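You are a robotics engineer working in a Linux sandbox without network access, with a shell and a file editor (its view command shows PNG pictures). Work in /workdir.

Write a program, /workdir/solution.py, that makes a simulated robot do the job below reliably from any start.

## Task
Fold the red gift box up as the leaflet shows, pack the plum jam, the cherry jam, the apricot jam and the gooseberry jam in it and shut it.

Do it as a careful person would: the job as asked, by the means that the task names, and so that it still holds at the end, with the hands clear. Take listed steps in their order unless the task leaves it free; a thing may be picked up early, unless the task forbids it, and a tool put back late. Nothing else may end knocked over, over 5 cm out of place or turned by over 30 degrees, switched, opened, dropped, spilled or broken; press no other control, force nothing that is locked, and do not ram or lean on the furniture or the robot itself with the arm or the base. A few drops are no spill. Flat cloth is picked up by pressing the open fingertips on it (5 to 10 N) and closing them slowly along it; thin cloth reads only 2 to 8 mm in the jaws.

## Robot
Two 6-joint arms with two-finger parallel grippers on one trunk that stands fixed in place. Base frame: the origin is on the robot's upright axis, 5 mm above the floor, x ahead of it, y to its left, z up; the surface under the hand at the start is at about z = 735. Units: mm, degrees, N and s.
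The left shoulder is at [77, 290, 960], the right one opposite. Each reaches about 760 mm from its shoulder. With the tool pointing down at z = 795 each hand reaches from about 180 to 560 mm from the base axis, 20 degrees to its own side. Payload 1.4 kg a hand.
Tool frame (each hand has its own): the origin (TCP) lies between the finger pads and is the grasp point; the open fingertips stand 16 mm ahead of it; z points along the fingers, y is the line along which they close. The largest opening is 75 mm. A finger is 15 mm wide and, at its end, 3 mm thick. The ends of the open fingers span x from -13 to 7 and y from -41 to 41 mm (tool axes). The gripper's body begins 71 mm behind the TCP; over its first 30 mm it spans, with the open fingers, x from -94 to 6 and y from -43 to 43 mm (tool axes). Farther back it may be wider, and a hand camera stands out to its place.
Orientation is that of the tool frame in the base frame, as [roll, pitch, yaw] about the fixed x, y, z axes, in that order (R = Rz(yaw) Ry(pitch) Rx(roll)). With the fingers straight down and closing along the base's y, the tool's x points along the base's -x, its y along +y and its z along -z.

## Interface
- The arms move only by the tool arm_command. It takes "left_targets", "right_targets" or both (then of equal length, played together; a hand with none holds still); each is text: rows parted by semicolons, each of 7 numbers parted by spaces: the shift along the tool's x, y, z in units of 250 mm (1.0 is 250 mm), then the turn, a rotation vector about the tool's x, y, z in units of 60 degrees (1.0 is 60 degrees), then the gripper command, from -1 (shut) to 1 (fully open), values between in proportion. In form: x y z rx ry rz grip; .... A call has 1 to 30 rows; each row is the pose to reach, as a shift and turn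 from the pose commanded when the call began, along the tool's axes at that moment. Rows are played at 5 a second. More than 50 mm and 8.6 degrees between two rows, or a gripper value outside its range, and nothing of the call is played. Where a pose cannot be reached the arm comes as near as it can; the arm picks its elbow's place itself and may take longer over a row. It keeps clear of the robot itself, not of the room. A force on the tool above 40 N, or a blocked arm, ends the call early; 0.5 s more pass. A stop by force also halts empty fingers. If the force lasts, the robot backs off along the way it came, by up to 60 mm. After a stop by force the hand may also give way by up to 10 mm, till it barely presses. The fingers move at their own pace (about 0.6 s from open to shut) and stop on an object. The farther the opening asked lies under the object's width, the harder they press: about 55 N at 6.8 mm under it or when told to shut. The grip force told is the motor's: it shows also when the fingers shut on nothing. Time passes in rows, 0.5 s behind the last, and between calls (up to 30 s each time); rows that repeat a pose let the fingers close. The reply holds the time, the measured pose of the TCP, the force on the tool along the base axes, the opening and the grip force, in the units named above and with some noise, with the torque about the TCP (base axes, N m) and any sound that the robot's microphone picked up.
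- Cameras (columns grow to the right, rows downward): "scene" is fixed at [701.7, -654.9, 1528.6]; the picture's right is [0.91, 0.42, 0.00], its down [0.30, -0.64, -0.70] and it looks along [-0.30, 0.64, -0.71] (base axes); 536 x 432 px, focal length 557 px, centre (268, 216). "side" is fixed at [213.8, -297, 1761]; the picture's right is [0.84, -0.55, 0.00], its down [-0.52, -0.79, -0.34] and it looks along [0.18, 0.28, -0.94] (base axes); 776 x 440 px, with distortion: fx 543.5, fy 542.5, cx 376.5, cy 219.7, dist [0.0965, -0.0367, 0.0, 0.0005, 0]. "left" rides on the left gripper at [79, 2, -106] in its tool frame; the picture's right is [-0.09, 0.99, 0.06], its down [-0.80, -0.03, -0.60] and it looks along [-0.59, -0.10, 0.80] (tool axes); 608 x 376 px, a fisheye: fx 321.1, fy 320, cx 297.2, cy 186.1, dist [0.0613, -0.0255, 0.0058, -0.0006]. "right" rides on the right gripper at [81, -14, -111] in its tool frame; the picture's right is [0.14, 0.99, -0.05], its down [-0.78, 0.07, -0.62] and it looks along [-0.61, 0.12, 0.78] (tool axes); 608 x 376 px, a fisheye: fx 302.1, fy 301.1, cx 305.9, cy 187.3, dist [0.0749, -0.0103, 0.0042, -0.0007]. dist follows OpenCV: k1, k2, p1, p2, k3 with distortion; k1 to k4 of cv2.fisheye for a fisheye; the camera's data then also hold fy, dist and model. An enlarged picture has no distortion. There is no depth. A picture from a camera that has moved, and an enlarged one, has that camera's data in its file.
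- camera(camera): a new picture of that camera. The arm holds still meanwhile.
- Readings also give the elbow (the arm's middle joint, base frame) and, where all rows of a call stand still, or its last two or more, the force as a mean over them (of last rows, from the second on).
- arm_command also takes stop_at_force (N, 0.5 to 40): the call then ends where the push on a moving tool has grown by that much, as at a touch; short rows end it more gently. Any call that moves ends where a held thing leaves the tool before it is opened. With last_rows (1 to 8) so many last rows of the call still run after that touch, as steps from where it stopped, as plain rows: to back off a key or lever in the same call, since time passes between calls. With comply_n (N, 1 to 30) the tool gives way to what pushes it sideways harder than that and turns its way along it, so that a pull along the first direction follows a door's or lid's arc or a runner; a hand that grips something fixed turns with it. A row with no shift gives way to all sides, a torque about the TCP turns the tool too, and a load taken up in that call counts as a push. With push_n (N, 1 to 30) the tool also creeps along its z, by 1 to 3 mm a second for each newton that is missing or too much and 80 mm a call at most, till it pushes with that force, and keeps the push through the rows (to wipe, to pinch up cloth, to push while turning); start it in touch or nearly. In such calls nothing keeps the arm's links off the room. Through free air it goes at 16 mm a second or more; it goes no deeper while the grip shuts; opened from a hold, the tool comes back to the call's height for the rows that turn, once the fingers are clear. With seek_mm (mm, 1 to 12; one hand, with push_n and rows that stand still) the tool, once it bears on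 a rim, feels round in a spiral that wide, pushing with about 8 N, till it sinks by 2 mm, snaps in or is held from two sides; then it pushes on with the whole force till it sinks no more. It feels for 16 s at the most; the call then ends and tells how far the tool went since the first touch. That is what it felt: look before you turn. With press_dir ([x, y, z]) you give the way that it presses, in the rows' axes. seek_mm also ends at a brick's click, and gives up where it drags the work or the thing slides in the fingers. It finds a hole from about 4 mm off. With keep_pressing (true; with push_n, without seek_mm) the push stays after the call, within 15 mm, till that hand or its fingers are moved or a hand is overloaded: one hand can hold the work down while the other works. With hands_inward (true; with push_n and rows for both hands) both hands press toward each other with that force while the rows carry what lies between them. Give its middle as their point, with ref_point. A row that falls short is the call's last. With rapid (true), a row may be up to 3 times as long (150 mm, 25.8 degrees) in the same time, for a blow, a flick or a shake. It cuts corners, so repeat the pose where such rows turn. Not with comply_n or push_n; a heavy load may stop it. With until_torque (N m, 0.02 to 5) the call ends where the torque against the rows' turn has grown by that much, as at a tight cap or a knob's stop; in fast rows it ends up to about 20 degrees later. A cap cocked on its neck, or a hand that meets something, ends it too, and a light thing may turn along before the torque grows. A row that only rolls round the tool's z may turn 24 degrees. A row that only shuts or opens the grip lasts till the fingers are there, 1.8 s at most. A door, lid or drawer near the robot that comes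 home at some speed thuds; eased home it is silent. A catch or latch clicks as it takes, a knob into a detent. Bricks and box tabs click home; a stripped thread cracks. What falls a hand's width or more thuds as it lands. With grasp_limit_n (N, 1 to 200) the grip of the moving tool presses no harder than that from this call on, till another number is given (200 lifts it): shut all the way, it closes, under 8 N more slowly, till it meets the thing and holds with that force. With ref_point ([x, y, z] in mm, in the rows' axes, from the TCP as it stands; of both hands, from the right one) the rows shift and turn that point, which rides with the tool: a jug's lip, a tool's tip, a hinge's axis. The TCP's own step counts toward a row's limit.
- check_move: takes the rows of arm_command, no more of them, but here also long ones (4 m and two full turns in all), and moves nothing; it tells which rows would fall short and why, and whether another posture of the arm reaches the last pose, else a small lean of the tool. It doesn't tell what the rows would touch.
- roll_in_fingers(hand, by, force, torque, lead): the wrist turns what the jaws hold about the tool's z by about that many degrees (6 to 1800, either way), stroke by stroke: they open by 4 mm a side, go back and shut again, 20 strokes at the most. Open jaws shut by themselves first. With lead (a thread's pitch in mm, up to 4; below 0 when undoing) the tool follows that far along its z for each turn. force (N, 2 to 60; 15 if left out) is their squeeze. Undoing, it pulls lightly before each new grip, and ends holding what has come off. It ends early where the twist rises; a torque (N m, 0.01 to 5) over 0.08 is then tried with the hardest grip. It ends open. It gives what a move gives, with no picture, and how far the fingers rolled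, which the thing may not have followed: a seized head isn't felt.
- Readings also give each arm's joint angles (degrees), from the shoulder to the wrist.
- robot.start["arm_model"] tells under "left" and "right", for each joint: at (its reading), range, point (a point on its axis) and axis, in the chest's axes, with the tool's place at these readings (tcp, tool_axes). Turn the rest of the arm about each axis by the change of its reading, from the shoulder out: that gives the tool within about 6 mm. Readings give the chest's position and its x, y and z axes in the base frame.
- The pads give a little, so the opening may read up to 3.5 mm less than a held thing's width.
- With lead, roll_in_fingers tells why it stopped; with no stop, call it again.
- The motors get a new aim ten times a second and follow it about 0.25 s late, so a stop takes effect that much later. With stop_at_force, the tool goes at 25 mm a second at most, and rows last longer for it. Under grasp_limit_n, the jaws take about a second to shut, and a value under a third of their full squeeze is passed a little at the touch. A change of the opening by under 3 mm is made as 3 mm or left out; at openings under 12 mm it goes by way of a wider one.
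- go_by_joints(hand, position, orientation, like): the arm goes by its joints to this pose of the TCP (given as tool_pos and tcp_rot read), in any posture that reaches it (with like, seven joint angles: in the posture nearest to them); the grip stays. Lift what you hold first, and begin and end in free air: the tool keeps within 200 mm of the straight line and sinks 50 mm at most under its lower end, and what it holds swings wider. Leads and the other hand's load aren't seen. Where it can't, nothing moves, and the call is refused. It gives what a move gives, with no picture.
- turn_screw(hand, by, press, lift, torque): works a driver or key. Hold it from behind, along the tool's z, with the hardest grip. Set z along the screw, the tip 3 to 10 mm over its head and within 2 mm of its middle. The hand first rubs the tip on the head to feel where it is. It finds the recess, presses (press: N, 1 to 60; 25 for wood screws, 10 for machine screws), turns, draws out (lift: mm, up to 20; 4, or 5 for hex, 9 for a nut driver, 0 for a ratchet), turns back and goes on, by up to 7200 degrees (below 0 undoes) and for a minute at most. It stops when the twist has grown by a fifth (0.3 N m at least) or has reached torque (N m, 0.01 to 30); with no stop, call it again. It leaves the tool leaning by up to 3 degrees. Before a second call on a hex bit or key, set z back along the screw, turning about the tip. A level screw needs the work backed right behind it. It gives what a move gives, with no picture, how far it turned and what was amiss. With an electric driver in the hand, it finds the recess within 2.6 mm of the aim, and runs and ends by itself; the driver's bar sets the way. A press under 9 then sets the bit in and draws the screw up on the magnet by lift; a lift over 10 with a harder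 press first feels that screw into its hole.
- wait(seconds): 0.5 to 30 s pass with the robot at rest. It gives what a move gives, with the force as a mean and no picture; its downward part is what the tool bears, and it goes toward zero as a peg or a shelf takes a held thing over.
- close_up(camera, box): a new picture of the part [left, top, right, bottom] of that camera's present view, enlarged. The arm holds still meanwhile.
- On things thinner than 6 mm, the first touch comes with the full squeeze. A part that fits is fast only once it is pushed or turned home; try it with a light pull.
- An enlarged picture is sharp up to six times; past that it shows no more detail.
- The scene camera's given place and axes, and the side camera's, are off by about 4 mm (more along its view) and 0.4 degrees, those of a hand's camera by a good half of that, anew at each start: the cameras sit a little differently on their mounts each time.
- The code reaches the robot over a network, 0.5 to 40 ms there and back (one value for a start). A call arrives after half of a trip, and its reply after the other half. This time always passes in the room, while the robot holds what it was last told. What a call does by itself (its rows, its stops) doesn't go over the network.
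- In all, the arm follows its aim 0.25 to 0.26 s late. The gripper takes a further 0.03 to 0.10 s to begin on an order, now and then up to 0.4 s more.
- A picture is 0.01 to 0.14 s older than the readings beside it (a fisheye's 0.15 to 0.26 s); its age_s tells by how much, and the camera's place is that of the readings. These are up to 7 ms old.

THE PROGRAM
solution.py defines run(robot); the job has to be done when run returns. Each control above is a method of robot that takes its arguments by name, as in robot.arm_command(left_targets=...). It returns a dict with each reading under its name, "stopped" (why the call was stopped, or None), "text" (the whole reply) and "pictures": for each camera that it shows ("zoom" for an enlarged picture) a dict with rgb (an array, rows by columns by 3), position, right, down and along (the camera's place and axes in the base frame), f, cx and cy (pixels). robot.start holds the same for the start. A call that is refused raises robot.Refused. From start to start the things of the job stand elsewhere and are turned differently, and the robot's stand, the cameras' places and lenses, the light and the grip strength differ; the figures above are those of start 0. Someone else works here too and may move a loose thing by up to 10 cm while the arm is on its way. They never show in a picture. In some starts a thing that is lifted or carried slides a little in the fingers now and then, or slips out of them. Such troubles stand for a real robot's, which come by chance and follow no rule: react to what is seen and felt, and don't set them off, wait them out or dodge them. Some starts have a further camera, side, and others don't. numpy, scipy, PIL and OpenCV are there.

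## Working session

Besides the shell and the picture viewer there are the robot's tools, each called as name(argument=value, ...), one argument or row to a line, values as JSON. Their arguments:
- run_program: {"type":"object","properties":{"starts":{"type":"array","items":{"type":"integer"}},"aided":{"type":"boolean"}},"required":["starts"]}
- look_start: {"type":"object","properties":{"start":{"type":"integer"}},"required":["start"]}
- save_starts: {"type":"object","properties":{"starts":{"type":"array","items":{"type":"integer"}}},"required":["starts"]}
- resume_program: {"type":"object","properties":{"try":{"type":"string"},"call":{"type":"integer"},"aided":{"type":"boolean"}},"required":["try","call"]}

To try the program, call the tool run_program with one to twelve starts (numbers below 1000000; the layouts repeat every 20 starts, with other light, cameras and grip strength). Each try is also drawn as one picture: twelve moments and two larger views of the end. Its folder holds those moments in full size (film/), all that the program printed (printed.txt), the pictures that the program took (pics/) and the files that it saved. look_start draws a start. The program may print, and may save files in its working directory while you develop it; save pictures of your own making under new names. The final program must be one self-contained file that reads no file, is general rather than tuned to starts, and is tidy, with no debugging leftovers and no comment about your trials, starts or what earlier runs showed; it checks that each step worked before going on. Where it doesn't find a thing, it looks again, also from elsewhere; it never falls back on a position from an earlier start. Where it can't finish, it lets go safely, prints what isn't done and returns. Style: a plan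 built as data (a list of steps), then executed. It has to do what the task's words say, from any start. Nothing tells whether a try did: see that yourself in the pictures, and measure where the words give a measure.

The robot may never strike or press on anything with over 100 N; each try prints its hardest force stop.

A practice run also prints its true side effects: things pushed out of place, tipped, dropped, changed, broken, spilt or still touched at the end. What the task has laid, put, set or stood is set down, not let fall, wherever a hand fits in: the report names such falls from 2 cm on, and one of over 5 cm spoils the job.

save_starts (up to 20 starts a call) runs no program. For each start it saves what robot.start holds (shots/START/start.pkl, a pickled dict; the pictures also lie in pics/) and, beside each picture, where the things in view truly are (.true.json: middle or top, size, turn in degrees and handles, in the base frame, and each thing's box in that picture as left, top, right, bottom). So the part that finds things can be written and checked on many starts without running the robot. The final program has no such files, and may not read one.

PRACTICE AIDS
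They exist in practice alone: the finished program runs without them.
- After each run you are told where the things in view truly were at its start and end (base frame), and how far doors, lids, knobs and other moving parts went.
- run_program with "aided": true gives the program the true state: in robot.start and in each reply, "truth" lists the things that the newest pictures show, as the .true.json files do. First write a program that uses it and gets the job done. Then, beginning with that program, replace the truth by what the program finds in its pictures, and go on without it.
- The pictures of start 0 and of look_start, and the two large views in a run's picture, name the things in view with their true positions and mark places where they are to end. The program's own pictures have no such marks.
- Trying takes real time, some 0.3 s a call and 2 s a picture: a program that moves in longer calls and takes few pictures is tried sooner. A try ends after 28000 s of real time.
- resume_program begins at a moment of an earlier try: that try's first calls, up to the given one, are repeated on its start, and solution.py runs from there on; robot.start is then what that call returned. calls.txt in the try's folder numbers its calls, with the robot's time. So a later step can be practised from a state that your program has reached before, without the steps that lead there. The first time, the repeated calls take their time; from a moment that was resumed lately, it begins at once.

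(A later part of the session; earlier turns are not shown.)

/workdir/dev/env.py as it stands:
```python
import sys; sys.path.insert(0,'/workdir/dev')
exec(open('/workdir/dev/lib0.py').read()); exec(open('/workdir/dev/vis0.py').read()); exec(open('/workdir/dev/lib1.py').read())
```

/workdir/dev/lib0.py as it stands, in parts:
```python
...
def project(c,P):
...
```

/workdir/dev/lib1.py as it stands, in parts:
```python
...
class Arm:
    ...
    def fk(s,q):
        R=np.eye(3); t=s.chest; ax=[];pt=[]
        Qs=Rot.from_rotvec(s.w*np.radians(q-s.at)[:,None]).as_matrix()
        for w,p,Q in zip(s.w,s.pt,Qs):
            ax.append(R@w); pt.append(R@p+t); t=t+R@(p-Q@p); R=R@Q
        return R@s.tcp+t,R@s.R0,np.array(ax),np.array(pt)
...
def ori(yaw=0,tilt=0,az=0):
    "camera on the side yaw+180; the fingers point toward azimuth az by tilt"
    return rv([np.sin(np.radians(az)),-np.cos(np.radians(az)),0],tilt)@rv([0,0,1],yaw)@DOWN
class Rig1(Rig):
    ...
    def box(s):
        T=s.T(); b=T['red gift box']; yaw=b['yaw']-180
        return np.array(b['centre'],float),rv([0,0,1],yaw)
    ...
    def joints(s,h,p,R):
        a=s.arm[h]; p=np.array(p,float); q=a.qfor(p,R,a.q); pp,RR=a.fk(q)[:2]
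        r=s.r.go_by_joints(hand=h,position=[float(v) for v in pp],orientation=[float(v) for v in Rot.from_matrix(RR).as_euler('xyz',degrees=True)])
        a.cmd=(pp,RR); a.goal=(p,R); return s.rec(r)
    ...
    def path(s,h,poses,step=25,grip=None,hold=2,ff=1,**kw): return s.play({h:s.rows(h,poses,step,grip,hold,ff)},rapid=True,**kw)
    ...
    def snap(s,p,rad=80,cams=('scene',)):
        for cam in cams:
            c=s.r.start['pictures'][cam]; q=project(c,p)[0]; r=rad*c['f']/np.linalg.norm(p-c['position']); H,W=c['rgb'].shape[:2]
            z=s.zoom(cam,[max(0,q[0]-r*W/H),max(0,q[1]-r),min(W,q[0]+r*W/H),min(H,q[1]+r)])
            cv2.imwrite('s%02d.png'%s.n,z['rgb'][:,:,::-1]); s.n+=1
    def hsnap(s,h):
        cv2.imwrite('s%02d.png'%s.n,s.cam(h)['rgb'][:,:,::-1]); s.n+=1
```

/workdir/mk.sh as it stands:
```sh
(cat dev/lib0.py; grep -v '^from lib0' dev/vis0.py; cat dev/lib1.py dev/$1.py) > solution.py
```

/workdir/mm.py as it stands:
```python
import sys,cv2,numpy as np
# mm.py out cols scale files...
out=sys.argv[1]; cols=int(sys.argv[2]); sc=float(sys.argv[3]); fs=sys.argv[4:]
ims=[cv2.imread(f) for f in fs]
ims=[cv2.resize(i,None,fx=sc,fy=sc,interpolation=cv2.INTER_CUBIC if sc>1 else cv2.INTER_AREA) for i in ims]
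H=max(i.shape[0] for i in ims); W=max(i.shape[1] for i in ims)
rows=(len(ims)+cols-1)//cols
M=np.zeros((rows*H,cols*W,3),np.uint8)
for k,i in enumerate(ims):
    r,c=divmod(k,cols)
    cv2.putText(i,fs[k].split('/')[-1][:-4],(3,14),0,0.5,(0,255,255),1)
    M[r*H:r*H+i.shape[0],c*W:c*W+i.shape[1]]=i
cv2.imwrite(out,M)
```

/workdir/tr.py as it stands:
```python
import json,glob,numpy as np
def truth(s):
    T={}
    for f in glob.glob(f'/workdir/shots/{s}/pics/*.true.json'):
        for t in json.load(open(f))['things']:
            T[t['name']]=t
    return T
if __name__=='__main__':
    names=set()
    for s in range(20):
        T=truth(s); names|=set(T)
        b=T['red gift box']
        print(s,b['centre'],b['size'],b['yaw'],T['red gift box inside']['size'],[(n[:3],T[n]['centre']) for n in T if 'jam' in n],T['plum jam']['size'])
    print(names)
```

```bash
cd /workdir && cat > dev/an13.py <<'EOF'
exec(open('/workdir/dev/env.py').read())
st,qa,out=pickle.load(open('runs/023_start2/cm.pkl','rb')); a=Arm('left',st); b=Arm('right',st)
D=pickle.load(open('dev/cm.pkl','rb')); Q0=np.array([0,0,90,90,90,0.])
def frames(s,q):
    "link frames that coincide with the tool frame at Q0"
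    def raw(q):
        R=np.eye(3); t=s.chest; o=[]
        for w,p,Q in zip(s.w,s.pt,Rot.from_rotvec(s.w*np.radians(q-s.at)[:,None]).as_matrix()):
            t=t+R@(p-Q@p); R=R@Q; T=np.eye(4); T[:3,:3]=R; T[:3,3]=t; o.append(T)
        return np.array(o)
    T=np.eye(4); T[:3,3],T[:3,:3]=s.fk(Q0)[:2]
    return raw(q)@np.linalg.inv(raw(Q0))@T
body=np.array([d[4] is None for d in D])
A=np.array([frames(a,d[3]) for d in D]); B=np.array([frames(b,d[4]) for d in D if d[4] is not None])
S0=np.array([[5,0,35,8,10],[5,-15,40,-35,22],[5,-60,35,-55,25],[5,-20,25,-72,28],[5,-72,25,-72,28],[5,-44,0,-115,36],[5,88,0,-112,25],[5,35,0,-110,15],[4,-44,0,-166,38],[3,-105,0,-166,38],[3,-100,0,-220,35],[3,-44,0,-240,42],[2,20,0,-235,38],[2,80,0,-230,38],[2,150,0,-220,38]],float)
sym=S0[:,2]!=0
def full(x):
    S=np.c_[S0[:,0],x[3:].reshape(-1,4)]; M=S[sym]*[1,1,-1,1,1]; return np.vstack([S,M])
def pts(F,S): return np.einsum('nkij,kj->nki',F[:,S[:,0].astype(int),:3],np.c_[S[:,1:4],np.ones(len(S))])
def res(x,who=False):
    S=full(x); P=pts(A,S); r=S[:,4]; Pb=P[body]
    dx=Pb[...,0]-x[0]; dz=np.maximum(x[1]-Pb[...,2],Pb[...,2]-x[2]); d1=np.hypot(np.maximum(dx,0),np.maximum(dz,0))+np.minimum(np.maximum(dx,dz),0)-r
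    d2=np.linalg.norm(P[~body][:,:,None]-pts(B,S)[:,None],axis=-1)-r[:,None]-r
    if who: return np.bincount(d1.argmin(1),minlength=len(S)),np.bincount(d2.min(2).argmin(1),minlength=len(S))
    return np.r_[d1.min(1),d2.min((1,2))]
x0=np.r_[160,850,893,S0[:,1:].ravel()]; best=None; rs=np.random.RandomState(0)
for k in range(8):
    x=(best.x if best else x0)+(rs.randn(len(x0))*6 if k else 0)
    for fs in(10,3): o=least_squares(lambda x:np.r_[res(x),(x-x0)/12],x,loss='cauchy',f_scale=fs,max_nfev=25); x=o.x
    if best is None or o.cost<best.cost: best=o
x=best.x; r=res(x); print(x[:3],full(x)[:len(S0)].round(),*res(x,1),sep='\n')
n=body.sum(); print(np.percentile(r[:n],[1,5,25,50,75,95,99]),np.percentile(r[n:],[1,5,25,50,75,95,99]))
EOF
time python3 dev/an13.py
```

```text
[163.1 796.8 861.5]
[[   5.   10.   33.   31.   10.]
 [   5.    2.   44.   -8.    8.]
 [   5.  -70.   59.  -48.   10.]
 [   5.    3.   59.  -54.    6.]
 [   5.  -96.   49.  -75.    7.]
 [   5.  -38.   10. -131.   21.]
 [   5.   89.    6. -121.   13.]
 [   5.   32.   -7. -111.    2.]
 [   4.  -32.    1. -178.   35.]
 [   3. -113.   -1. -164.   32.]
 [   3. -109.   -1. -189.   32.]
 [   3.  -54.   -0. -233.   49.]
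 [   2.  -18.    8. -226.   35.]
 [   2.   80.   -1. -234.   34.]
 [   2.  150.    0. -220.   38.]]
[ 1  8  0 36  0  0 27  1  0  0  0  0  0  0  0  5  8 22 21 20]
[  3   1   9   0   9   1  11   2   5 111  36  25   0   0   0   8  10   7   5  11]
[-5.3 -3.7 -1.3  0.1  1.4  4.4  5.7] [-6.9 -4.6 -1.6 -0.1  2.4  8.7 12.2]
real	1m26.585s
user	1m35.591s
sys	0m20.113s
```

```bash
cd /workdir && cat > dev/an14.py <<'EOF'
exec(open('/workdir/dev/env.py').read())
out=[]; L=[]
for s in list(range(20))+list(range(20,420,21)):
    c=pickle.load(open(f'shots/{s}/start.pkl','rb'))['pictures']['scene']; d=c['position']-[160,0,850]; L.append((d[0]/np.hypot(d[0],d[2]),s,c))
for _,s,c in sorted(L,key=lambda t:-t[0])[:4]:
    im=(255*(c['rgb'][...,::-1]/255)**.5).astype(np.uint8)
    for z,col in((893,(0,0,255)),(862,(0,255,0)),(830,(255,255,0)),(800,(255,0,0))):
        for q in project(c,[[160,y,z] for y in range(-400,401,50)]): cv2.circle(im,tuple(int(v) for v in q.round()),1,col,-1)
    out.append(cv2.resize(im,(560,420)))
cv2.imwrite('m.png',np.vstack([np.hstack(out[:2]),np.hstack(out[2:])]))
EOF
python3 dev/an14.py
```

```text
(no output)
```

View /workdir/m.png

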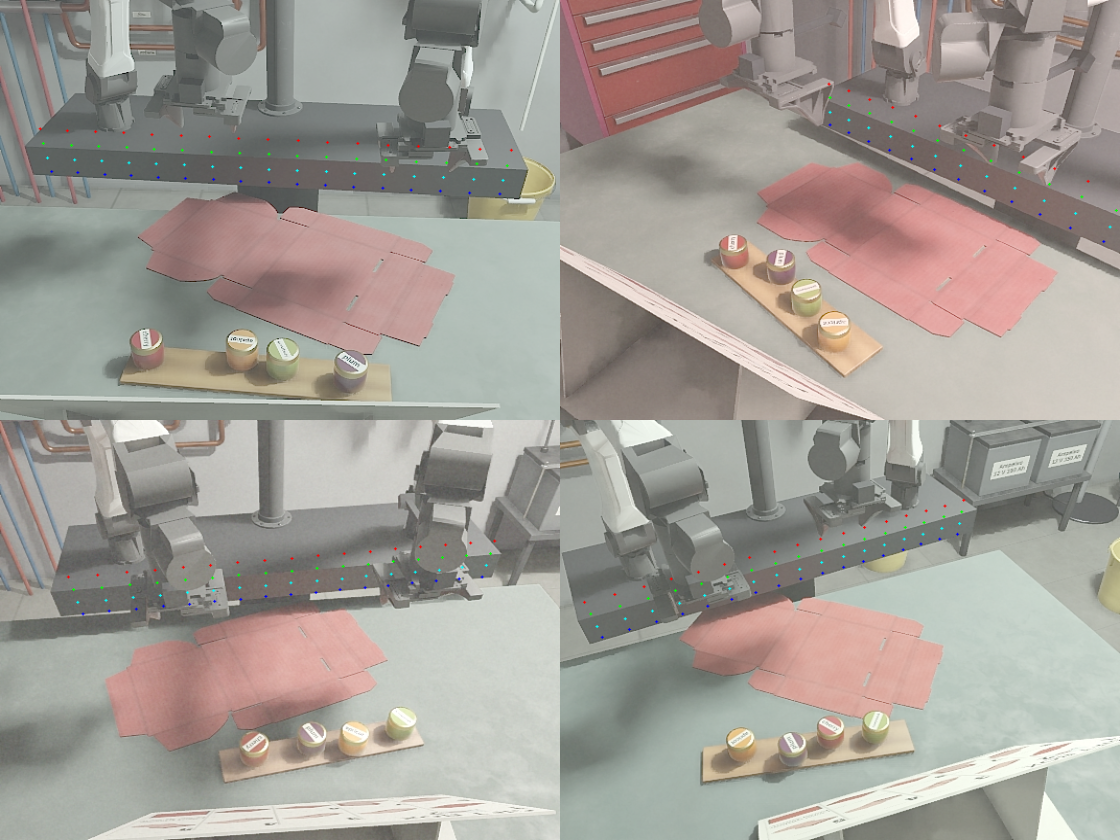

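```bash
cd /workdir && cat >> dev/an14.py <<'EOF'
C=[t[2] for t in sorted(L,key=lambda t:-t[0])[:4]]
obs=[(0,-1,1,26,148),(0,-1,0,32,176),(0,1,1,527,168),(0,1,0,521,197),(3,1,1,416,91),(3,1,0,412,118),(3,-1,1,22,190),(3,-1,0,30,223),(2,-1,1,51,165),(2,-1,0,59,197),(2,1,1,501,130)]
c0=pickle.load(open('shots/0/start.pkl','rb'))['pictures']['side']
def f(x):
    r=[]
    for i,sy,top,u,v in obs:
        H,W=C[i]['rgb'].shape[:2]; r+=list(project(C[i],[x[0],sy*x[1],x[2+top]])[0]-[u*W/560,v*H/420])
    r+=list(project(c0,[x[0],x[4],x[3]])[0]-[378,437])+list(project(c0,[x[0],x[5],x[3]])[0]-[200,192])
    return r
o=least_squares(f,[160,420,800,860,-200,200]); print(o.x,np.abs(o.fun).max())
EOF
python3 dev/an14.py
```

```text
[ 180.3  422.6  807.2  875.9 -321.5  179.7] 11.495588049293929
```

```bash
cd /workdir && cat > dev/an14.py <<'EOF'
exec(open('/workdir/dev/env.py').read())
out=[]
for s,cam in((0,'side'),(0,'scene'),(14,'side'),(19,'side'),(1,'scene'),(17,'scene')):
    c=pickle.load(open(f'shots/{s}/start.pkl','rb'))['pictures'][cam]
    im=(255*(c['rgb'][...,::-1]/255)**.5).astype(np.uint8)
    for x,z,col in((160,860,(0,255,0)),(160,800,(255,0,0)),(180,876,(0,0,255))):
        for q in project(c,[[x,y,z] for y in range(-420,421,60)]): cv2.circle(im,tuple(int(v) for v in q.round()),2,col,-1)
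    out.append(cv2.resize(im,(450,310),interpolation=cv2.INTER_AREA))
cv2.imwrite('m.png',np.vstack([np.hstack(out[:3]),np.hstack(out[3:])]))
EOF
python3 dev/an14.py
```

```text
(no output)
```

View /workdir/m.png

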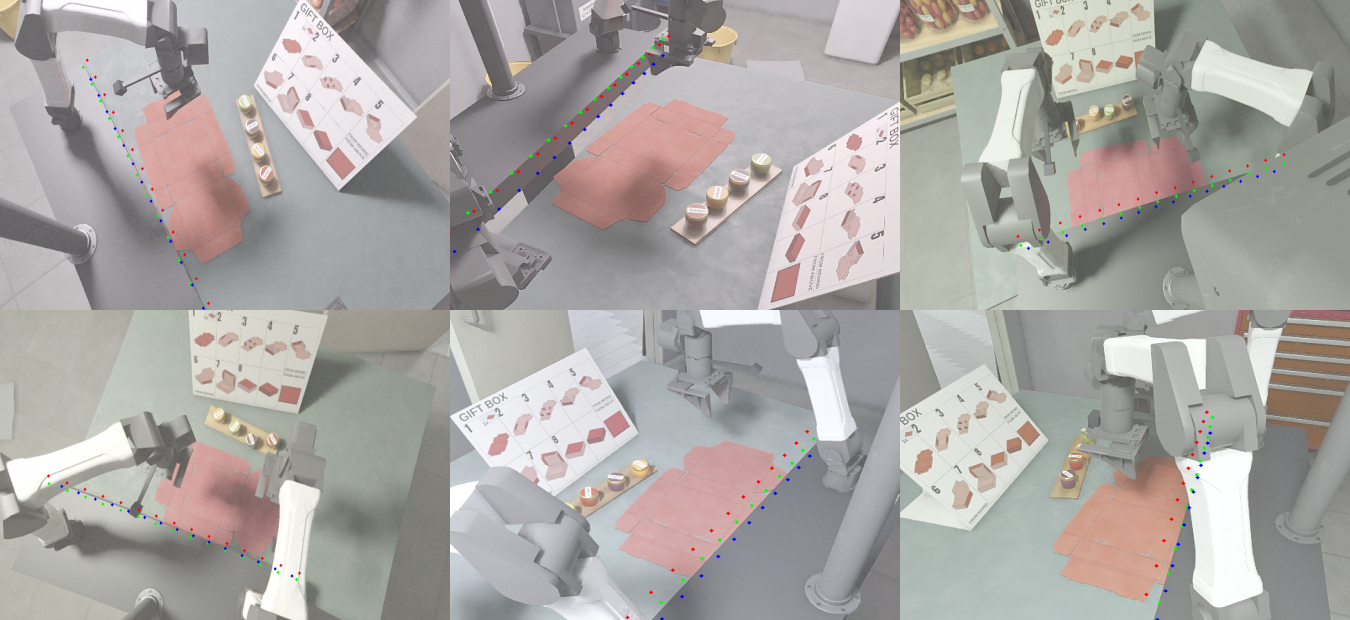

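```bash
cd /workdir && cat > dev/e5.py <<'EOF'
def run(robot):
    g=Rig1(robot); L,R='left','right'; a=g.arm[L]
    W=lambda u,v,z:g.box()[0]+g.box()[1]@[u,v,z]
    g.joints(L,W(30,170,130),ori(-80,0,0)); g.joints(R,W(60,-170,130),ori(70,0,0)); robot.wait(seconds=1)
    g.hsnap(L); g.hsnap(R); g.snap(W(40,0,20),130,('scene','side'))
EOF
sh mk.sh e5; python3 - <<'EOF'
exec(open('/workdir/dev/env.py').read())
A=[]
for s in list(range(20))+list(range(20,420,21)):
    st=pickle.load(open(f'shots/{s}/start.pkl','rb'))
    for h in('left','right'):
        a=Arm(h,st); p,R,ax,pt=a.fk(np.array([0,0,90,90,90,0.])); sg=[1,1 if h=='left' else -1,1]; A.append(np.r_[p*sg,(pt*sg).ravel(),ax.ravel()*100,a.rng.ravel(),st['chest position']])
print(np.mean(A,0),np.std(A,0))
EOF
```

```text
[ 281.   300.  1043.7   60.   300.   919.1   80.   300.   960.    80.   300.  1224.   325.   300.  1284.   364.5  300.  1210.   325.   300.  1174.7    0.     0.     0.    -0.   100.     0.    -0.
  100.    -0.    -0.   100.    -0.    -0.    -0.    -0.    -0.    -0.     0.  -148.   173.   -88.   118.     2.   175.   -88.    88.     2.   178.  -118.   118.     0.     0.   960. ] [  0.    0.    0.    0.    0.    0.    0.    0.    0.    0.    0.    0.    0.    0.    0.    0.    0.    0.    0.    0.    0.    0.    0.  100.    0.    0.    0.    0.    0.    0.    0.    0.    0.
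 100.    0.    0.    0.    0.  100.    0.    0.    0.    0.    0.    0.    0.    0.    0.    0.    0.    0.    0.1   0.1   0.1]
```

resume_program(
  try="022_start0",
  call=125,
  aided=true,
)

```text
start 0: the program crashed; ended at 353 s after 5 calls; force stops 0; side effects: none; picture: runs/024_start0/film.png
truly, at the start (base frame, mm): red gift box middle [324.0, 86.0, 736.0], turned 172.0 degrees; plum jam middle [549.0, 5.0, 762.0], turned -7.0 degrees; red gift box inside top [324.0, 85.0, 738.0], turned 172.0 degrees; cherry jam middle [508.0, -134.0, 762.0], turned -163.0 degrees; apricot jam middle [525.0, -67.0, 762.0], turned -78.0 degrees; gooseberry jam middle [574.0, 80.0, 762.0], turned -99.0 degrees; red gift box front wall middle [339.0, 187.0, 736.0], turned to -0.0 degrees (shut 90.0, open 0.0); red gift box wall top middle [343.0, 216.0, 736.0], turned to -0.0 degrees (shut 90.0, open 0.0); red gift box right side middle [208.0, 103.0, 736.0], turned to 0.0 degrees (shut 90.0, open 0.0); red gift box right front ear middle [223.0, 205.0, 736.0], turned to -0.0 degrees (shut 90.0, open 0.0); red gift box inner wall middle [347.0, 244.0, 736.0], turned to -0.0 degrees (shut 90.0, open 0.0); red gift box left side middle [440.0, 69.0, 736.0], turned to 0.0 degrees (shut 90.0, open 0.0); red gift box back wall middle [309.0, -15.0, 736.0], turned to -0.0 degrees (shut 90.0, open 0.0); red gift box left front ear middle [455.0, 170.0, 736.0], turned to -0.0 degrees (shut 90.0, open 0.0); red gift box right back ear middle [193.0, 3.0, 736.0], turned to 0.0 degrees (shut 90.0, open 0.0); red gift box left back ear middle [425.0, -32.0, 736.0], turned to 0.0 degrees (shut 90.0, open 0.0)
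truly, at the end (base frame, mm): red gift box middle [302.0, 88.0, 736.0], turned 172.0 degrees; plum jam middle [549.0, 5.0, 762.0], turned -7.0 degrees; red gift box inside top [301.0, 87.0, 738.0], turned 172.0 degrees; cherry jam middle [508.0, -134.0, 762.0], turned -163.0 degrees; apricot jam middle [525.0, -67.0, 762.0], turned -78.0 degrees; gooseberry jam middle [574.0, 80.0, 762.0], turned -99.0 degrees; red gift box inner wall middle [325.0, 246.0, 736.0], turned to -0.0 degrees (shut 90.0, open 0.0); red gift box left back ear middle [383.0, -26.0, 761.0], turned to -8.2 degrees (shut 90.0, open 0.0); red gift box left front ear middle [413.0, 175.0, 761.0], turned to -8.0 degrees (shut 90.0, open 0.0); red gift box wall top middle [321.0, 218.0, 736.0], turned to -0.0 degrees (shut 90.0, open 0.0); red gift box left lid wing middle [377.0, -128.0, 736.0], turned to 0.0 degrees (shut 90.0, open 0.0); red gift box front wall middle [317.0, 189.0, 736.0], turned to 0.0 degrees (shut 90.0, open 0.0); red gift box lid middle [272.0, -109.0, 736.0], turned to -0.0 degrees (shut 90.0, open 0.0); red gift box back wall middle [287.0, -13.0, 736.0], turned to 0.0 degrees (shut 90.0, open 0.0); red gift box lid flap middle [259.0, -200.0, 736.0], turned to 0.0 degrees (shut 90.0, open 0.0); red gift box left side middle [394.0, 74.0, 762.0], turned to 86.3 degrees (shut 90.0, open 0.0)
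truly, parts that move: red gift box front wall turns from 90 (shut) to 0 (open) degrees: -0 at the start, -0 to 0.1 on the way, 0 at the end; red gift box wall top turns from 90 (shut) to 0 (open) degrees: -0 at the start, -0 to -0 on the way, -0 at the end; red gift box right side turns from 90 (shut) to 0 (open) degrees: 0 at the start, 0 to 0.1 on the way, 0 at the end; red gift box right front ear turns from 90 (shut) to 0 (open) degrees: -0 at the start, -0 to -0 on the way, 0 at the end; red gift box inner wall turns from 90 (shut) to 0 (open) degrees: -0 at the start, -0 to -0 on the way, -0 at the end; red gift box left side turns from 90 (shut) to 0 (open) degrees: 0 at the start, 0 to 145 on the way, 86.3 at the end; red gift box back wall turns from 90 (shut) to 0 (open) degrees: -0 at the start, -0 to -0 on the way, 0 at the end; red gift box left front ear turns from 90 (shut) to 0 (open) degrees: -0 at the start, -20.2 to 0.4 on the way, -8 at the end
Traceback (most recent call last):
  File "solution.py", line 197, in run
    g.hsnap(L); g.hsnap(R); g.snap(W(40,0,20),130,('scene','side'))
                            ~~~~~~^^^^^^^^^^^^^^^^^^^^^^^^^^^^^^^^^
  File "solution.py", line 188, in snap
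    c=s.r.start['pictures'][cam]; q=project(c,p)[0]; r=rad*c['f']/np.linalg.norm(p-c['position']); H,W=c['rgb'].shape[:2]
      ~~~~~~~~~~~~~~~~~~~~~^^^^^
KeyError: 'scene'
```

```bash
cd /workdir && python3 mm.py m.png 2 1.0 runs/024_start0/s0[01].png; python3 - <<'EOF'
import pickle
st=pickle.load(open('/workdir/shots/0/start.pkl','rb'))
print({k:v for k,v in st['pictures']['left'].items() if k!='rgb'}); print(st['arm_model']['right'])
EOF
```

```text
{'position': array([ 228.5,  133.9, 1076.3]), 'right': array([ 0.0939,  0.9928, -0.0744]), 'down': array([ 0.8039, -0.0316,  0.5938]), 'along': array([ 0.5872, -0.1155, -0.8012]), 'f': 321.1, 'cx': 297.2, 'cy': 186.1, 'fy': 320.0, 'dist': array([ 0.0613, -0.0255,  0.0058, -0.0006]), 'model': 'fisheye', 'age_s': 0.178}
{'at': [-33.39, 23.99, 0.0, 82.58, 72.57, 90.6, -32.81], 'range': [[-148.0, 173.0], [-88.0, 118.0], [0.0, 0.0], [2.0, 175.0], [-88.0, 88.0], [2.0, 178.0], [-118.0, 118.0]], 'point': [[60.0, -300.0, -40.9], [76.7, -311.0, 0.0], [76.7, -311.0, 0.0], [166.4, -370.1, 241.2], [376.7, -508.7, 228.8], [410.6, -531.1, 155.4], [377.9, -509.9, 119.5]], 'axis': [[0.0, 0.0, 1.0], [0.5503, 0.835, 0.0], [0.0, 0.0, 0.0], [0.5503, 0.835, 0.0], [0.5503, 0.835, 0.0], [-0.8349, 0.5503, -0.0149], [0.0067, -0.0169, -0.9998]], 'slides': [False, False, False, False, False, False, False], 'tcp': [334.7, -511.7, -11.8], 'tool_axes': [[-0.9999, 0.0102, -0.0069], [0.0103, 0.9998, -0.0168], [0.0067, -0.0169, -0.9998]]}
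```

View /workdir/m.png

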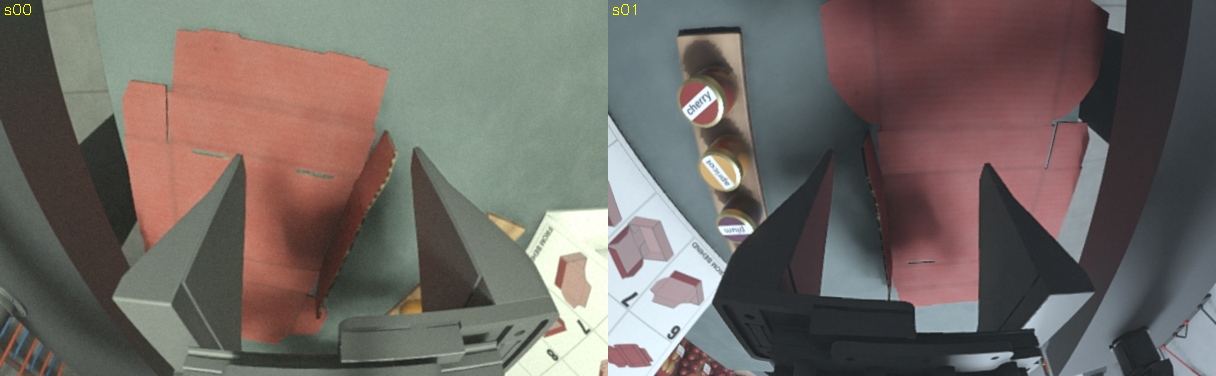

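```bash
mkdir -p /workdir/src && cd /workdir && cat > src/a_geom.py <<'EOF'
"""Fold the gift box up, pack the four jams in it and shut it.

Lengths are in mm, angles in degrees and forces in N. The box frame has its origin in the
middle of the box's floor; u points to the left side, v to the front wall and z up.
"""
import itertools
from collections import namedtuple

import cv2
import numpy as np
from scipy.ndimage import map_coordinates
from scipy.spatial.transform import Rotation

# ---------------------------------------------------------------- geometry

X, Y, Z = np.eye(3)
NONE = np.zeros(3)
DOWN = np.diag([-1.0, 1.0, -1.0])
HANDS = ("left", "right")


def sind(angle):
    return np.sin(np.radians(angle))


def cosd(angle):
    return np.cos(np.radians(angle))


def atan2d(y, x):
    return np.degrees(np.arctan2(y, x))


def wrap(angle):
    return (angle + 180) % 360 - 180


def norm(vectors):
    return np.linalg.norm(vectors, axis=-1)


def unit(vectors):
    return vectors / (norm(vectors)[..., None] + 1e-12)


def turn(axis, angle):
    return cv2.Rodrigues(np.asarray(axis, float) * np.radians(angle))[0]


def rotvec(rotation):
    return Rotation.from_matrix(rotation).as_rotvec(degrees=True)


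def pointing(yaw, tilt=0, toward=0):
    """A tool that points down, its camera looking along `yaw`, its fingers tilted `toward`."""
    return turn([sind(toward), -cosd(toward), 0], tilt) @ turn(Z, yaw) @ DOWN


def twist(axis, point):
    """The motion of one degree about a line, as (shift of the origin, turn)."""
    return np.radians(np.r_[np.cross(point, axis), axis])


class Camera:
    """The lens and the place of the camera that took a picture."""

    def __init__(self, picture):
        self.place = np.array(picture["position"], float)
        self.axes = np.array([picture["right"], picture["down"], picture["along"]], float).T
        self.focal = np.array([picture["f"], picture.get("fy", picture["f"])], float)
        self.centre = np.array([picture["cx"], picture["cy"]], float) - 0.5
        self.dist = None if picture.get("dist") is None else np.array(picture["dist"], float)
        self.fisheye = picture.get("model") == "fisheye"
        self.size = np.array(picture["rgb"].shape[1::-1])

    def project(self, points):
        x, y, z = np.moveaxis((np.asarray(points) - self.place) @ self.axes, -1, 0)
        if self.fisheye:
            radius = np.hypot(x, y) + 1e-9
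            angle = np.minimum(np.arctan2(radius, z), 1.5)
            scale = angle * np.polyval(np.r_[self.dist[::-1], 1], angle**2) / radius
            a, b = x * scale, y * scale
        else:
            a, b = x / np.maximum(z, 1), y / np.maximum(z, 1)
            if self.dist is not None:
                k1, k2, p1, p2, k3 = self.dist
                r2 = np.minimum(a * a + b * b, 1)
                scale = 1 + r2 * (k1 + r2 * (k2 + r2 * k3))
                a, b = (a * scale + 2 * p1 * a * b + p2 * (r2 + 2 * a * a),
                        b * scale + p1 * (r2 + 2 * b * b) + 2 * p2 * a * b)
        return np.stack([a, b], -1) * self.focal + self.centre

    def rays(self, pixels):
        flat = ((np.asarray(pixels, float) - self.centre) / self.focal).reshape(-1, 1, 2)
        if self.dist is not None:
            undistort = cv2.fisheye.undistortPoints if self.fisheye else cv2.undistortPoints
            flat = undistort(flat, np.eye(3), self.dist)
        rays = unit(np.c_[flat[:, 0], np.ones(len(flat))]) @ self.axes.T
        return rays.reshape(np.shape(pixels)[:-1] + (3,))


# ---------------------------------------------------------------- the arms

SHELF = np.array([[-160.0, -425, 800], [160, 425, 860]])  # the slab that carries both arms
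MAST = np.array([[-20.0, 0, z, 45] for z in range(880, 1700, 50)])
JOINTS = [0, 1, 3, 4, 5, 6]
STIFFNESS = np.array([80, 80, 80, 10, 10, 10.0])  # N m per radian
FRICTION_LAG = np.array([0.35, 1.1, 0.95, 1.0, 0.95, 1.0])
UPPER_ARM, FOREARM, WRIST_DROP = 264.0, np.array([245.0, 0, 60]), 74.0
WRIST = np.array([-44.0, 0, -166.3])  # where the last two axes meet, in the tool frame
LINK_MASS = np.array([1.2, 0.85, 0.46, 0.35, 0.7])
TIP = np.array([0, 0, 16.0])
OPEN = 75.0
# Balls (x, y, z, radius) that cover a finger, the gripper's body and the wrist motor.
FINGER_BALLS = np.array([[1, 1, 11, 5], [-3, 2, 0, 7], [-9, 3, -12, 10], [-3, 9, -28, 11],
                         [-28, 5, -32, 11], [-6, 16, -48, 15], [-62, 10, -52, 14]], float)
BODY_BALLS = np.array([[-14, 30, -72, 22], [-14, -30, -72, 22], [-80, 32, -70, 22],
                       [-80, -32, -70, 22], [-44, 0, -112, 36], [40, 0, -112, 12],
                       [89, 0, -116, 22], [-40, 0, -174, 38]], float)
MOTOR_BALLS = np.array([[68, 0, 0, 35], [64, 0, 26, 34], [10, 0, 68, 48]], float)
FINGER_HULL = np.array([[7, 0, 16], [-4, 0, 16], [7, 2, 16], [7, 8, -10], [7, 29, -48], [7, 29, -60],
                        [7, 0, -60], [-45, 0, -30], [-97, 0, -48], [-97, 29, -52]], float)

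Frames = namedtuple("Frames", "tcp tool axes points wrist")


class Arm:
    """The kinematics of one arm; joint angles are taken as for the left one."""

    def __init__(self, hand, start):
        model = start["arm_model"][hand]
        self.hand = hand
        self.foot = np.r_[model["point"][0][:2], start["chest position"][2]]
        sign = 1 if hand == "left" else -1
        self.signs = np.array([sign, 1, 1, 1, sign, sign])
        limits = np.array([self.angles(ends) for ends in np.array(model["range"]).T])
        self.low, self.high = limits.min(0), limits.max(0)

    def angles(self, reading):
        middle = np.array([0, 0, 90, 90, 90, 0.0])
        return (np.asarray(reading, float)[JOINTS] - middle) * self.signs

    def forward(self, q):
        swing = turn(Z, -q[0])
        upper, fore, wrist = (swing @ turn(Y, pitch) for pitch in np.cumsum(q[1:4]))
        shoulder = self.foot + 20 * swing[:, 0]
        elbow = shoulder + UPPER_ARM * upper[:, 2]
        knuckle = elbow + fore @ FOREARM
        centre = knuckle - WRIST_DROP * wrist[:, 2]
        tool = wrist @ turn(X, q[4]) @ turn(Z, q[5]) @ DOWN
        across = swing[:, 1]
        axes = np.array([-Z, across, across, across, wrist[:, 0], -tool[:, 2]])
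        points = np.array([self.foot, shoulder, elbow, knuckle, centre, centre])
        return Frames(centre - tool @ WRIST, tool, axes, points, wrist)

    def inverse(self, tcp, tool):
        """Joint angles for a pose; they lie outside the limits where it can't be reached."""
        centre = tcp + tool @ WRIST - self.foot
        swing = atan2d(centre[1], centre[0])
        m = turn(Z, -swing) @ tool @ DOWN
        pitch = atan2d(m[0, 2], m[2, 2])
        out = np.hypot(*centre[:2]) - 20 + WRIST_DROP * sind(pitch)
        up = centre[2] + WRIST_DROP * cosd(pitch)
        span, fore = np.hypot(out, up), norm(FOREARM)
        lift, bend = np.degrees(np.arccos(np.clip(
            [(UPPER_ARM**2 + span**2 - fore**2) / (2 * UPPER_ARM * span),
             (span**2 - UPPER_ARM**2 - fore**2) / (2 * UPPER_ARM * fore)], -1, 1)))
        shoulder = atan2d(out, up) - lift
        elbow = bend - atan2d(FOREARM[0], FOREARM[2])
        return np.array([-swing, shoulder, elbow, pitch - shoulder - elbow,
                         np.degrees(np.arcsin(-m[1, 2])), atan2d(m[1, 0], m[1, 1])])

    def slack(self, q):
        """How far the joints stay from their limits and from a stretched elbow."""
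        return min(np.min(q - self.low), np.min(self.high - q), q[2] + 62)

    def weight_torque(self, q):
        frames = self.forward(q)
        _, shoulder, elbow, knuckle, centre, _ = frames.points
        masses = np.array([(shoulder + elbow) / 2, (elbow + knuckle) / 2, centre + 60 * frames.wrist[:, 0],
                           centre, centre + frames.tool @ [10, 0, 75]])
        first = [0, 0, 1, 2, 3, 4]
        arms = [LINK_MASS[k:] @ (masses[k:] - point) for k, point in zip(first, frames.points)]
        return np.sum(np.cross(arms, -0.00981 * Z) * frames.axes, 1)

    def levers(self, q, at=TIP):
        """Rows that turn a force at a point of the tool into joint torques (N m)."""
        frames = self.forward(q)
        return np.cross(frames.axes, frames.tcp + frames.tool @ at - frames.points) / 1000

    def balls(self, q, gap):
        """Balls that cover the arm; those of the fingers come first."""
        frames = self.forward(q)
        finger = FINGER_BALLS + [0, gap / 2, 0, 0]
        hand = np.vstack([finger, finger * [1, -1, 1, 1], BODY_BALLS])
        _, shoulder, elbow, knuckle, centre, _ = frames.points
        links = np.vstack([np.linspace(knuckle, elbow, 6)[1:], np.linspace(elbow, shoulder, 6)[1:]])
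        return np.vstack([np.c_[hand[:, :3] @ frames.tool.T + frames.tcp, hand[:, 3]],
                          np.c_[MOTOR_BALLS[:, :3] @ frames.wrist.T + centre, MOTOR_BALLS[:, 3]],
                          np.c_[links, [42, 44, 50, 62, 55, 48, 48, 48, 48, 55]]])


def gap_between(balls, others):
    if not len(others):
        return np.inf
    return np.min(norm(balls[:, None, :3] - others[:, :3]) - balls[:, None, 3] - others[:, 3])


def gap_to_shelf(balls):
    outside = np.maximum(SHELF[0] - balls[:, :3], balls[:, :3] - SHELF[1])
    return np.min(norm(np.maximum(outside, 0)) + np.minimum(outside.max(1), 0) - balls[:, 3])


# ---------------------------------------------------------------- the box

HALF_CARD = 1.5
# A panel hinges on its parent along the line through `pivot`; flat, it reaches out along `out`.
Panel = namedtuple("Panel", "parent pivot out outline")


def mirrored(half):
    return half + [(-u, v) for u, v in reversed(half)]


def make_panels():
    panels = {
        "floor": Panel(None, NONE, X, mirrored([(91.5, -76.6), (91.5, 76.5)])),
        "front": Panel("floor", 76.5 * Y, Y, mirrored([(93.2, 76.5), (93.2, 127.6)])),
        "top": Panel("front", 127.6 * Y, Y, mirrored([(89.2, 127.6), (89.2, 134.2)])),
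        "inner": Panel("top", 134.2 * Y, Y, mirrored([(89, 134.2), (86, 183.8), (67, 183.8), (65, 186.7),
                                                      (35, 186.7), (33, 183.8)])),
        "back": Panel("floor", -76.6 * Y, -Y, mirrored([(91.7, -127.8), (91.7, -76.6)])),
        "lid": Panel("back", -127.8 * Y, -Y, mirrored([(88, -270.7), (88, -127.8)])),
        "flap": Panel("lid", -270.7 * Y, -Y, mirrored([(70.5, -314.3), (82.3, -270.7)])),
    }
    side = [(91.5, -74), (142.8, -74), (142.8, 74), (91.5, 74)]
    ear = [(95, 73.2), (141, 73.2), (141, 114), (131, 132.7), (95, 132.7)]
    wing = [(87, -264.8), (129.7, -248.7), (129.7, -181.5), (118.5, -160), (112, -150), (104, -141.5),
            (94, -135.7), (87, -134.5)]
    for name, s in (("left", 1), ("right", -1)):
        def placed(outline, t=1):
            return [(s * u, t * v) for u, v in outline][::s * t]
        panels[f"{name} side"] = Panel("floor", 91.5 * s * X, s * X, placed(side))
        panels[f"{name} front ear"] = Panel(f"{name} side", 73.2 * Y, Y, placed(ear))
        panels[f"{name} back ear"] = Panel(f"{name} side", -73.2 * Y, -Y, placed(ear, -1))
        panels[f"{name} wing"] = Panel("lid", 87 * s * X, s * X, placed(wing))
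    return panels


def rim_points(panel, spacing=4.0):
    """Points along a flat panel's outline, with the outward direction at each."""
    corners = np.c_[panel.outline, np.zeros(len(panel.outline))]
    points, outward = [], []
    for a, b in zip(corners, np.roll(corners, -1, 0)):
        count = int(norm(b - a) / spacing)
        points += [a + (b - a) * (k + 0.5) / count for k in range(count)]
        outward += [np.cross(unit(b - a), Z)] * count
    return np.array(points), np.array(outward)


def face_points(panel, spacing=12.0):
    outline = np.array(panel.outline, np.float32)
    grid = itertools.product(*(np.linspace(a + 3, b - 3, max(1, round((b - a) / spacing)))
                               for a, b in zip(outline.min(0), outline.max(0))))
    return np.array([(u, v, 0) for u, v in grid if cv2.pointPolygonTest(outline, (u, v), True) > 2])


PANELS = make_panels()
HINGES = list(PANELS)[1:]
RIMS = {name: rim_points(panel) for name, panel in PANELS.items()}
FACES = {name: face_points(panel) for name, panel in PANELS.items()}


def lineage(name):
    """The hinges between the floor and a panel."""
    return [] if name == "floor" else lineage(PANELS[name].parent) + [name]


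class Box:
    """The box at one place with its hinges at given angles."""

    def __init__(self, place, yaw, angles):
        self.place, self.yaw, self.angles = np.array(place, float), float(yaw), dict(angles)
        self.axes = turn(Z, yaw)
        self.frames = {"floor": (self.axes, self.place)}
        for name in HINGES:
            panel = PANELS[name]
            axes, origin = self.frames[panel.parent]
            bent = axes @ turn((panel.out[1], -panel.out[0], 0), self.angles[name])
            self.frames[name] = (bent, origin + (axes - bent) @ panel.pivot)

    def bent(self, angles):
        return Box(self.place, self.yaw, {**self.angles, **angles})

    def at(self, u, v, z):
        return self.place + self.axes @ [u, v, z]

    def local(self, points):
        return (points - self.place) @ self.axes

    def on(self, name, flat):
        """Where points of the flat blank lie now."""
        axes, origin = self.frames[name]
        return np.asarray(flat, float) @ axes.T + origin

    def hinge(self, name):
        panel = PANELS[name]
        return self.frames[name][0] @ np.cross(panel.out, Z), self.on(name, panel.pivot)

    def cloud(self, names=PANELS):
        return np.vstack([self.on(name, FACES[name]) for name in names])


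EOF
cat > dev/env2.py <<'EOF'
import sys,glob,pickle,time; sys.path.insert(0,'/workdir')
for f in sorted(glob.glob('/workdir/src/[a-y]_*.py')): exec(compile(open(f).read(),f,'exec'))
np.set_printoptions(suppress=True,precision=1,linewidth=200)
from tr import truth
SAVED=list(range(20))+list(range(20,420,21))
def shot(s): return pickle.load(open(f'/workdir/shots/{s}/start.pkl','rb'))
EOF
python3 - <<'EOF'
exec(open('/workdir/dev/env2.py').read())
E=[]
for s in SAVED:
    st=shot(s)
    for h in HANDS:
        a=Arm(h,st); q=a.angles(st[h+'_joint angles']); f=a.forward(q); R=Rotation.from_euler('xyz',st[h+'_tcp_rot'],degrees=True).as_matrix()
        E.append(np.r_[f.tcp-st[h+'_tool_pos'],rotvec(f.tool@R.T),a.inverse(np.array(st[h+'_tool_pos']),R)-q])
np.set_printoptions(precision=2); print(np.mean(E,0),np.std(E,0)); print(a.low,a.high,a.weight_torque(q))
D=pickle.load(open('dev/cm.pkl','rb')); a=Arm('left',st); b=Arm('right',st); r=[[],[]]
for w,p,R,q,qb,_ in D:
    B=a.balls(a.angles(np.insert(q,2,0)),75)
    if qb is None: r[0].append(gap_to_shelf(B))
    else: r[1].append(gap_between(B,b.balls(b.angles(np.insert(qb,2,0)),75)))
for x in r: print(np.percentile(x,[0,5,25,50,75,95,100]))
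EOF
```

```text
[-0.02  0.    0.03  0.    0.01 -0.   -0.    0.    0.   -0.01 -0.   -0.  ] [0.2  0.22 0.23 0.05 0.05 0.05 0.04 0.04 0.07 0.05 0.04 0.04]
[-173.  -88.  -88. -178.  -88. -118.] [148. 118.  85.  -2.  88. 118.] [ 0.    6.87  4.97  0.19 -0.01  0.  ]
[-14.62 -10.86  -0.55   3.18   6.79  13.88  18.38]
[-39.33 -27.3  -18.27 -12.33  -4.24   3.75  14.64]
```

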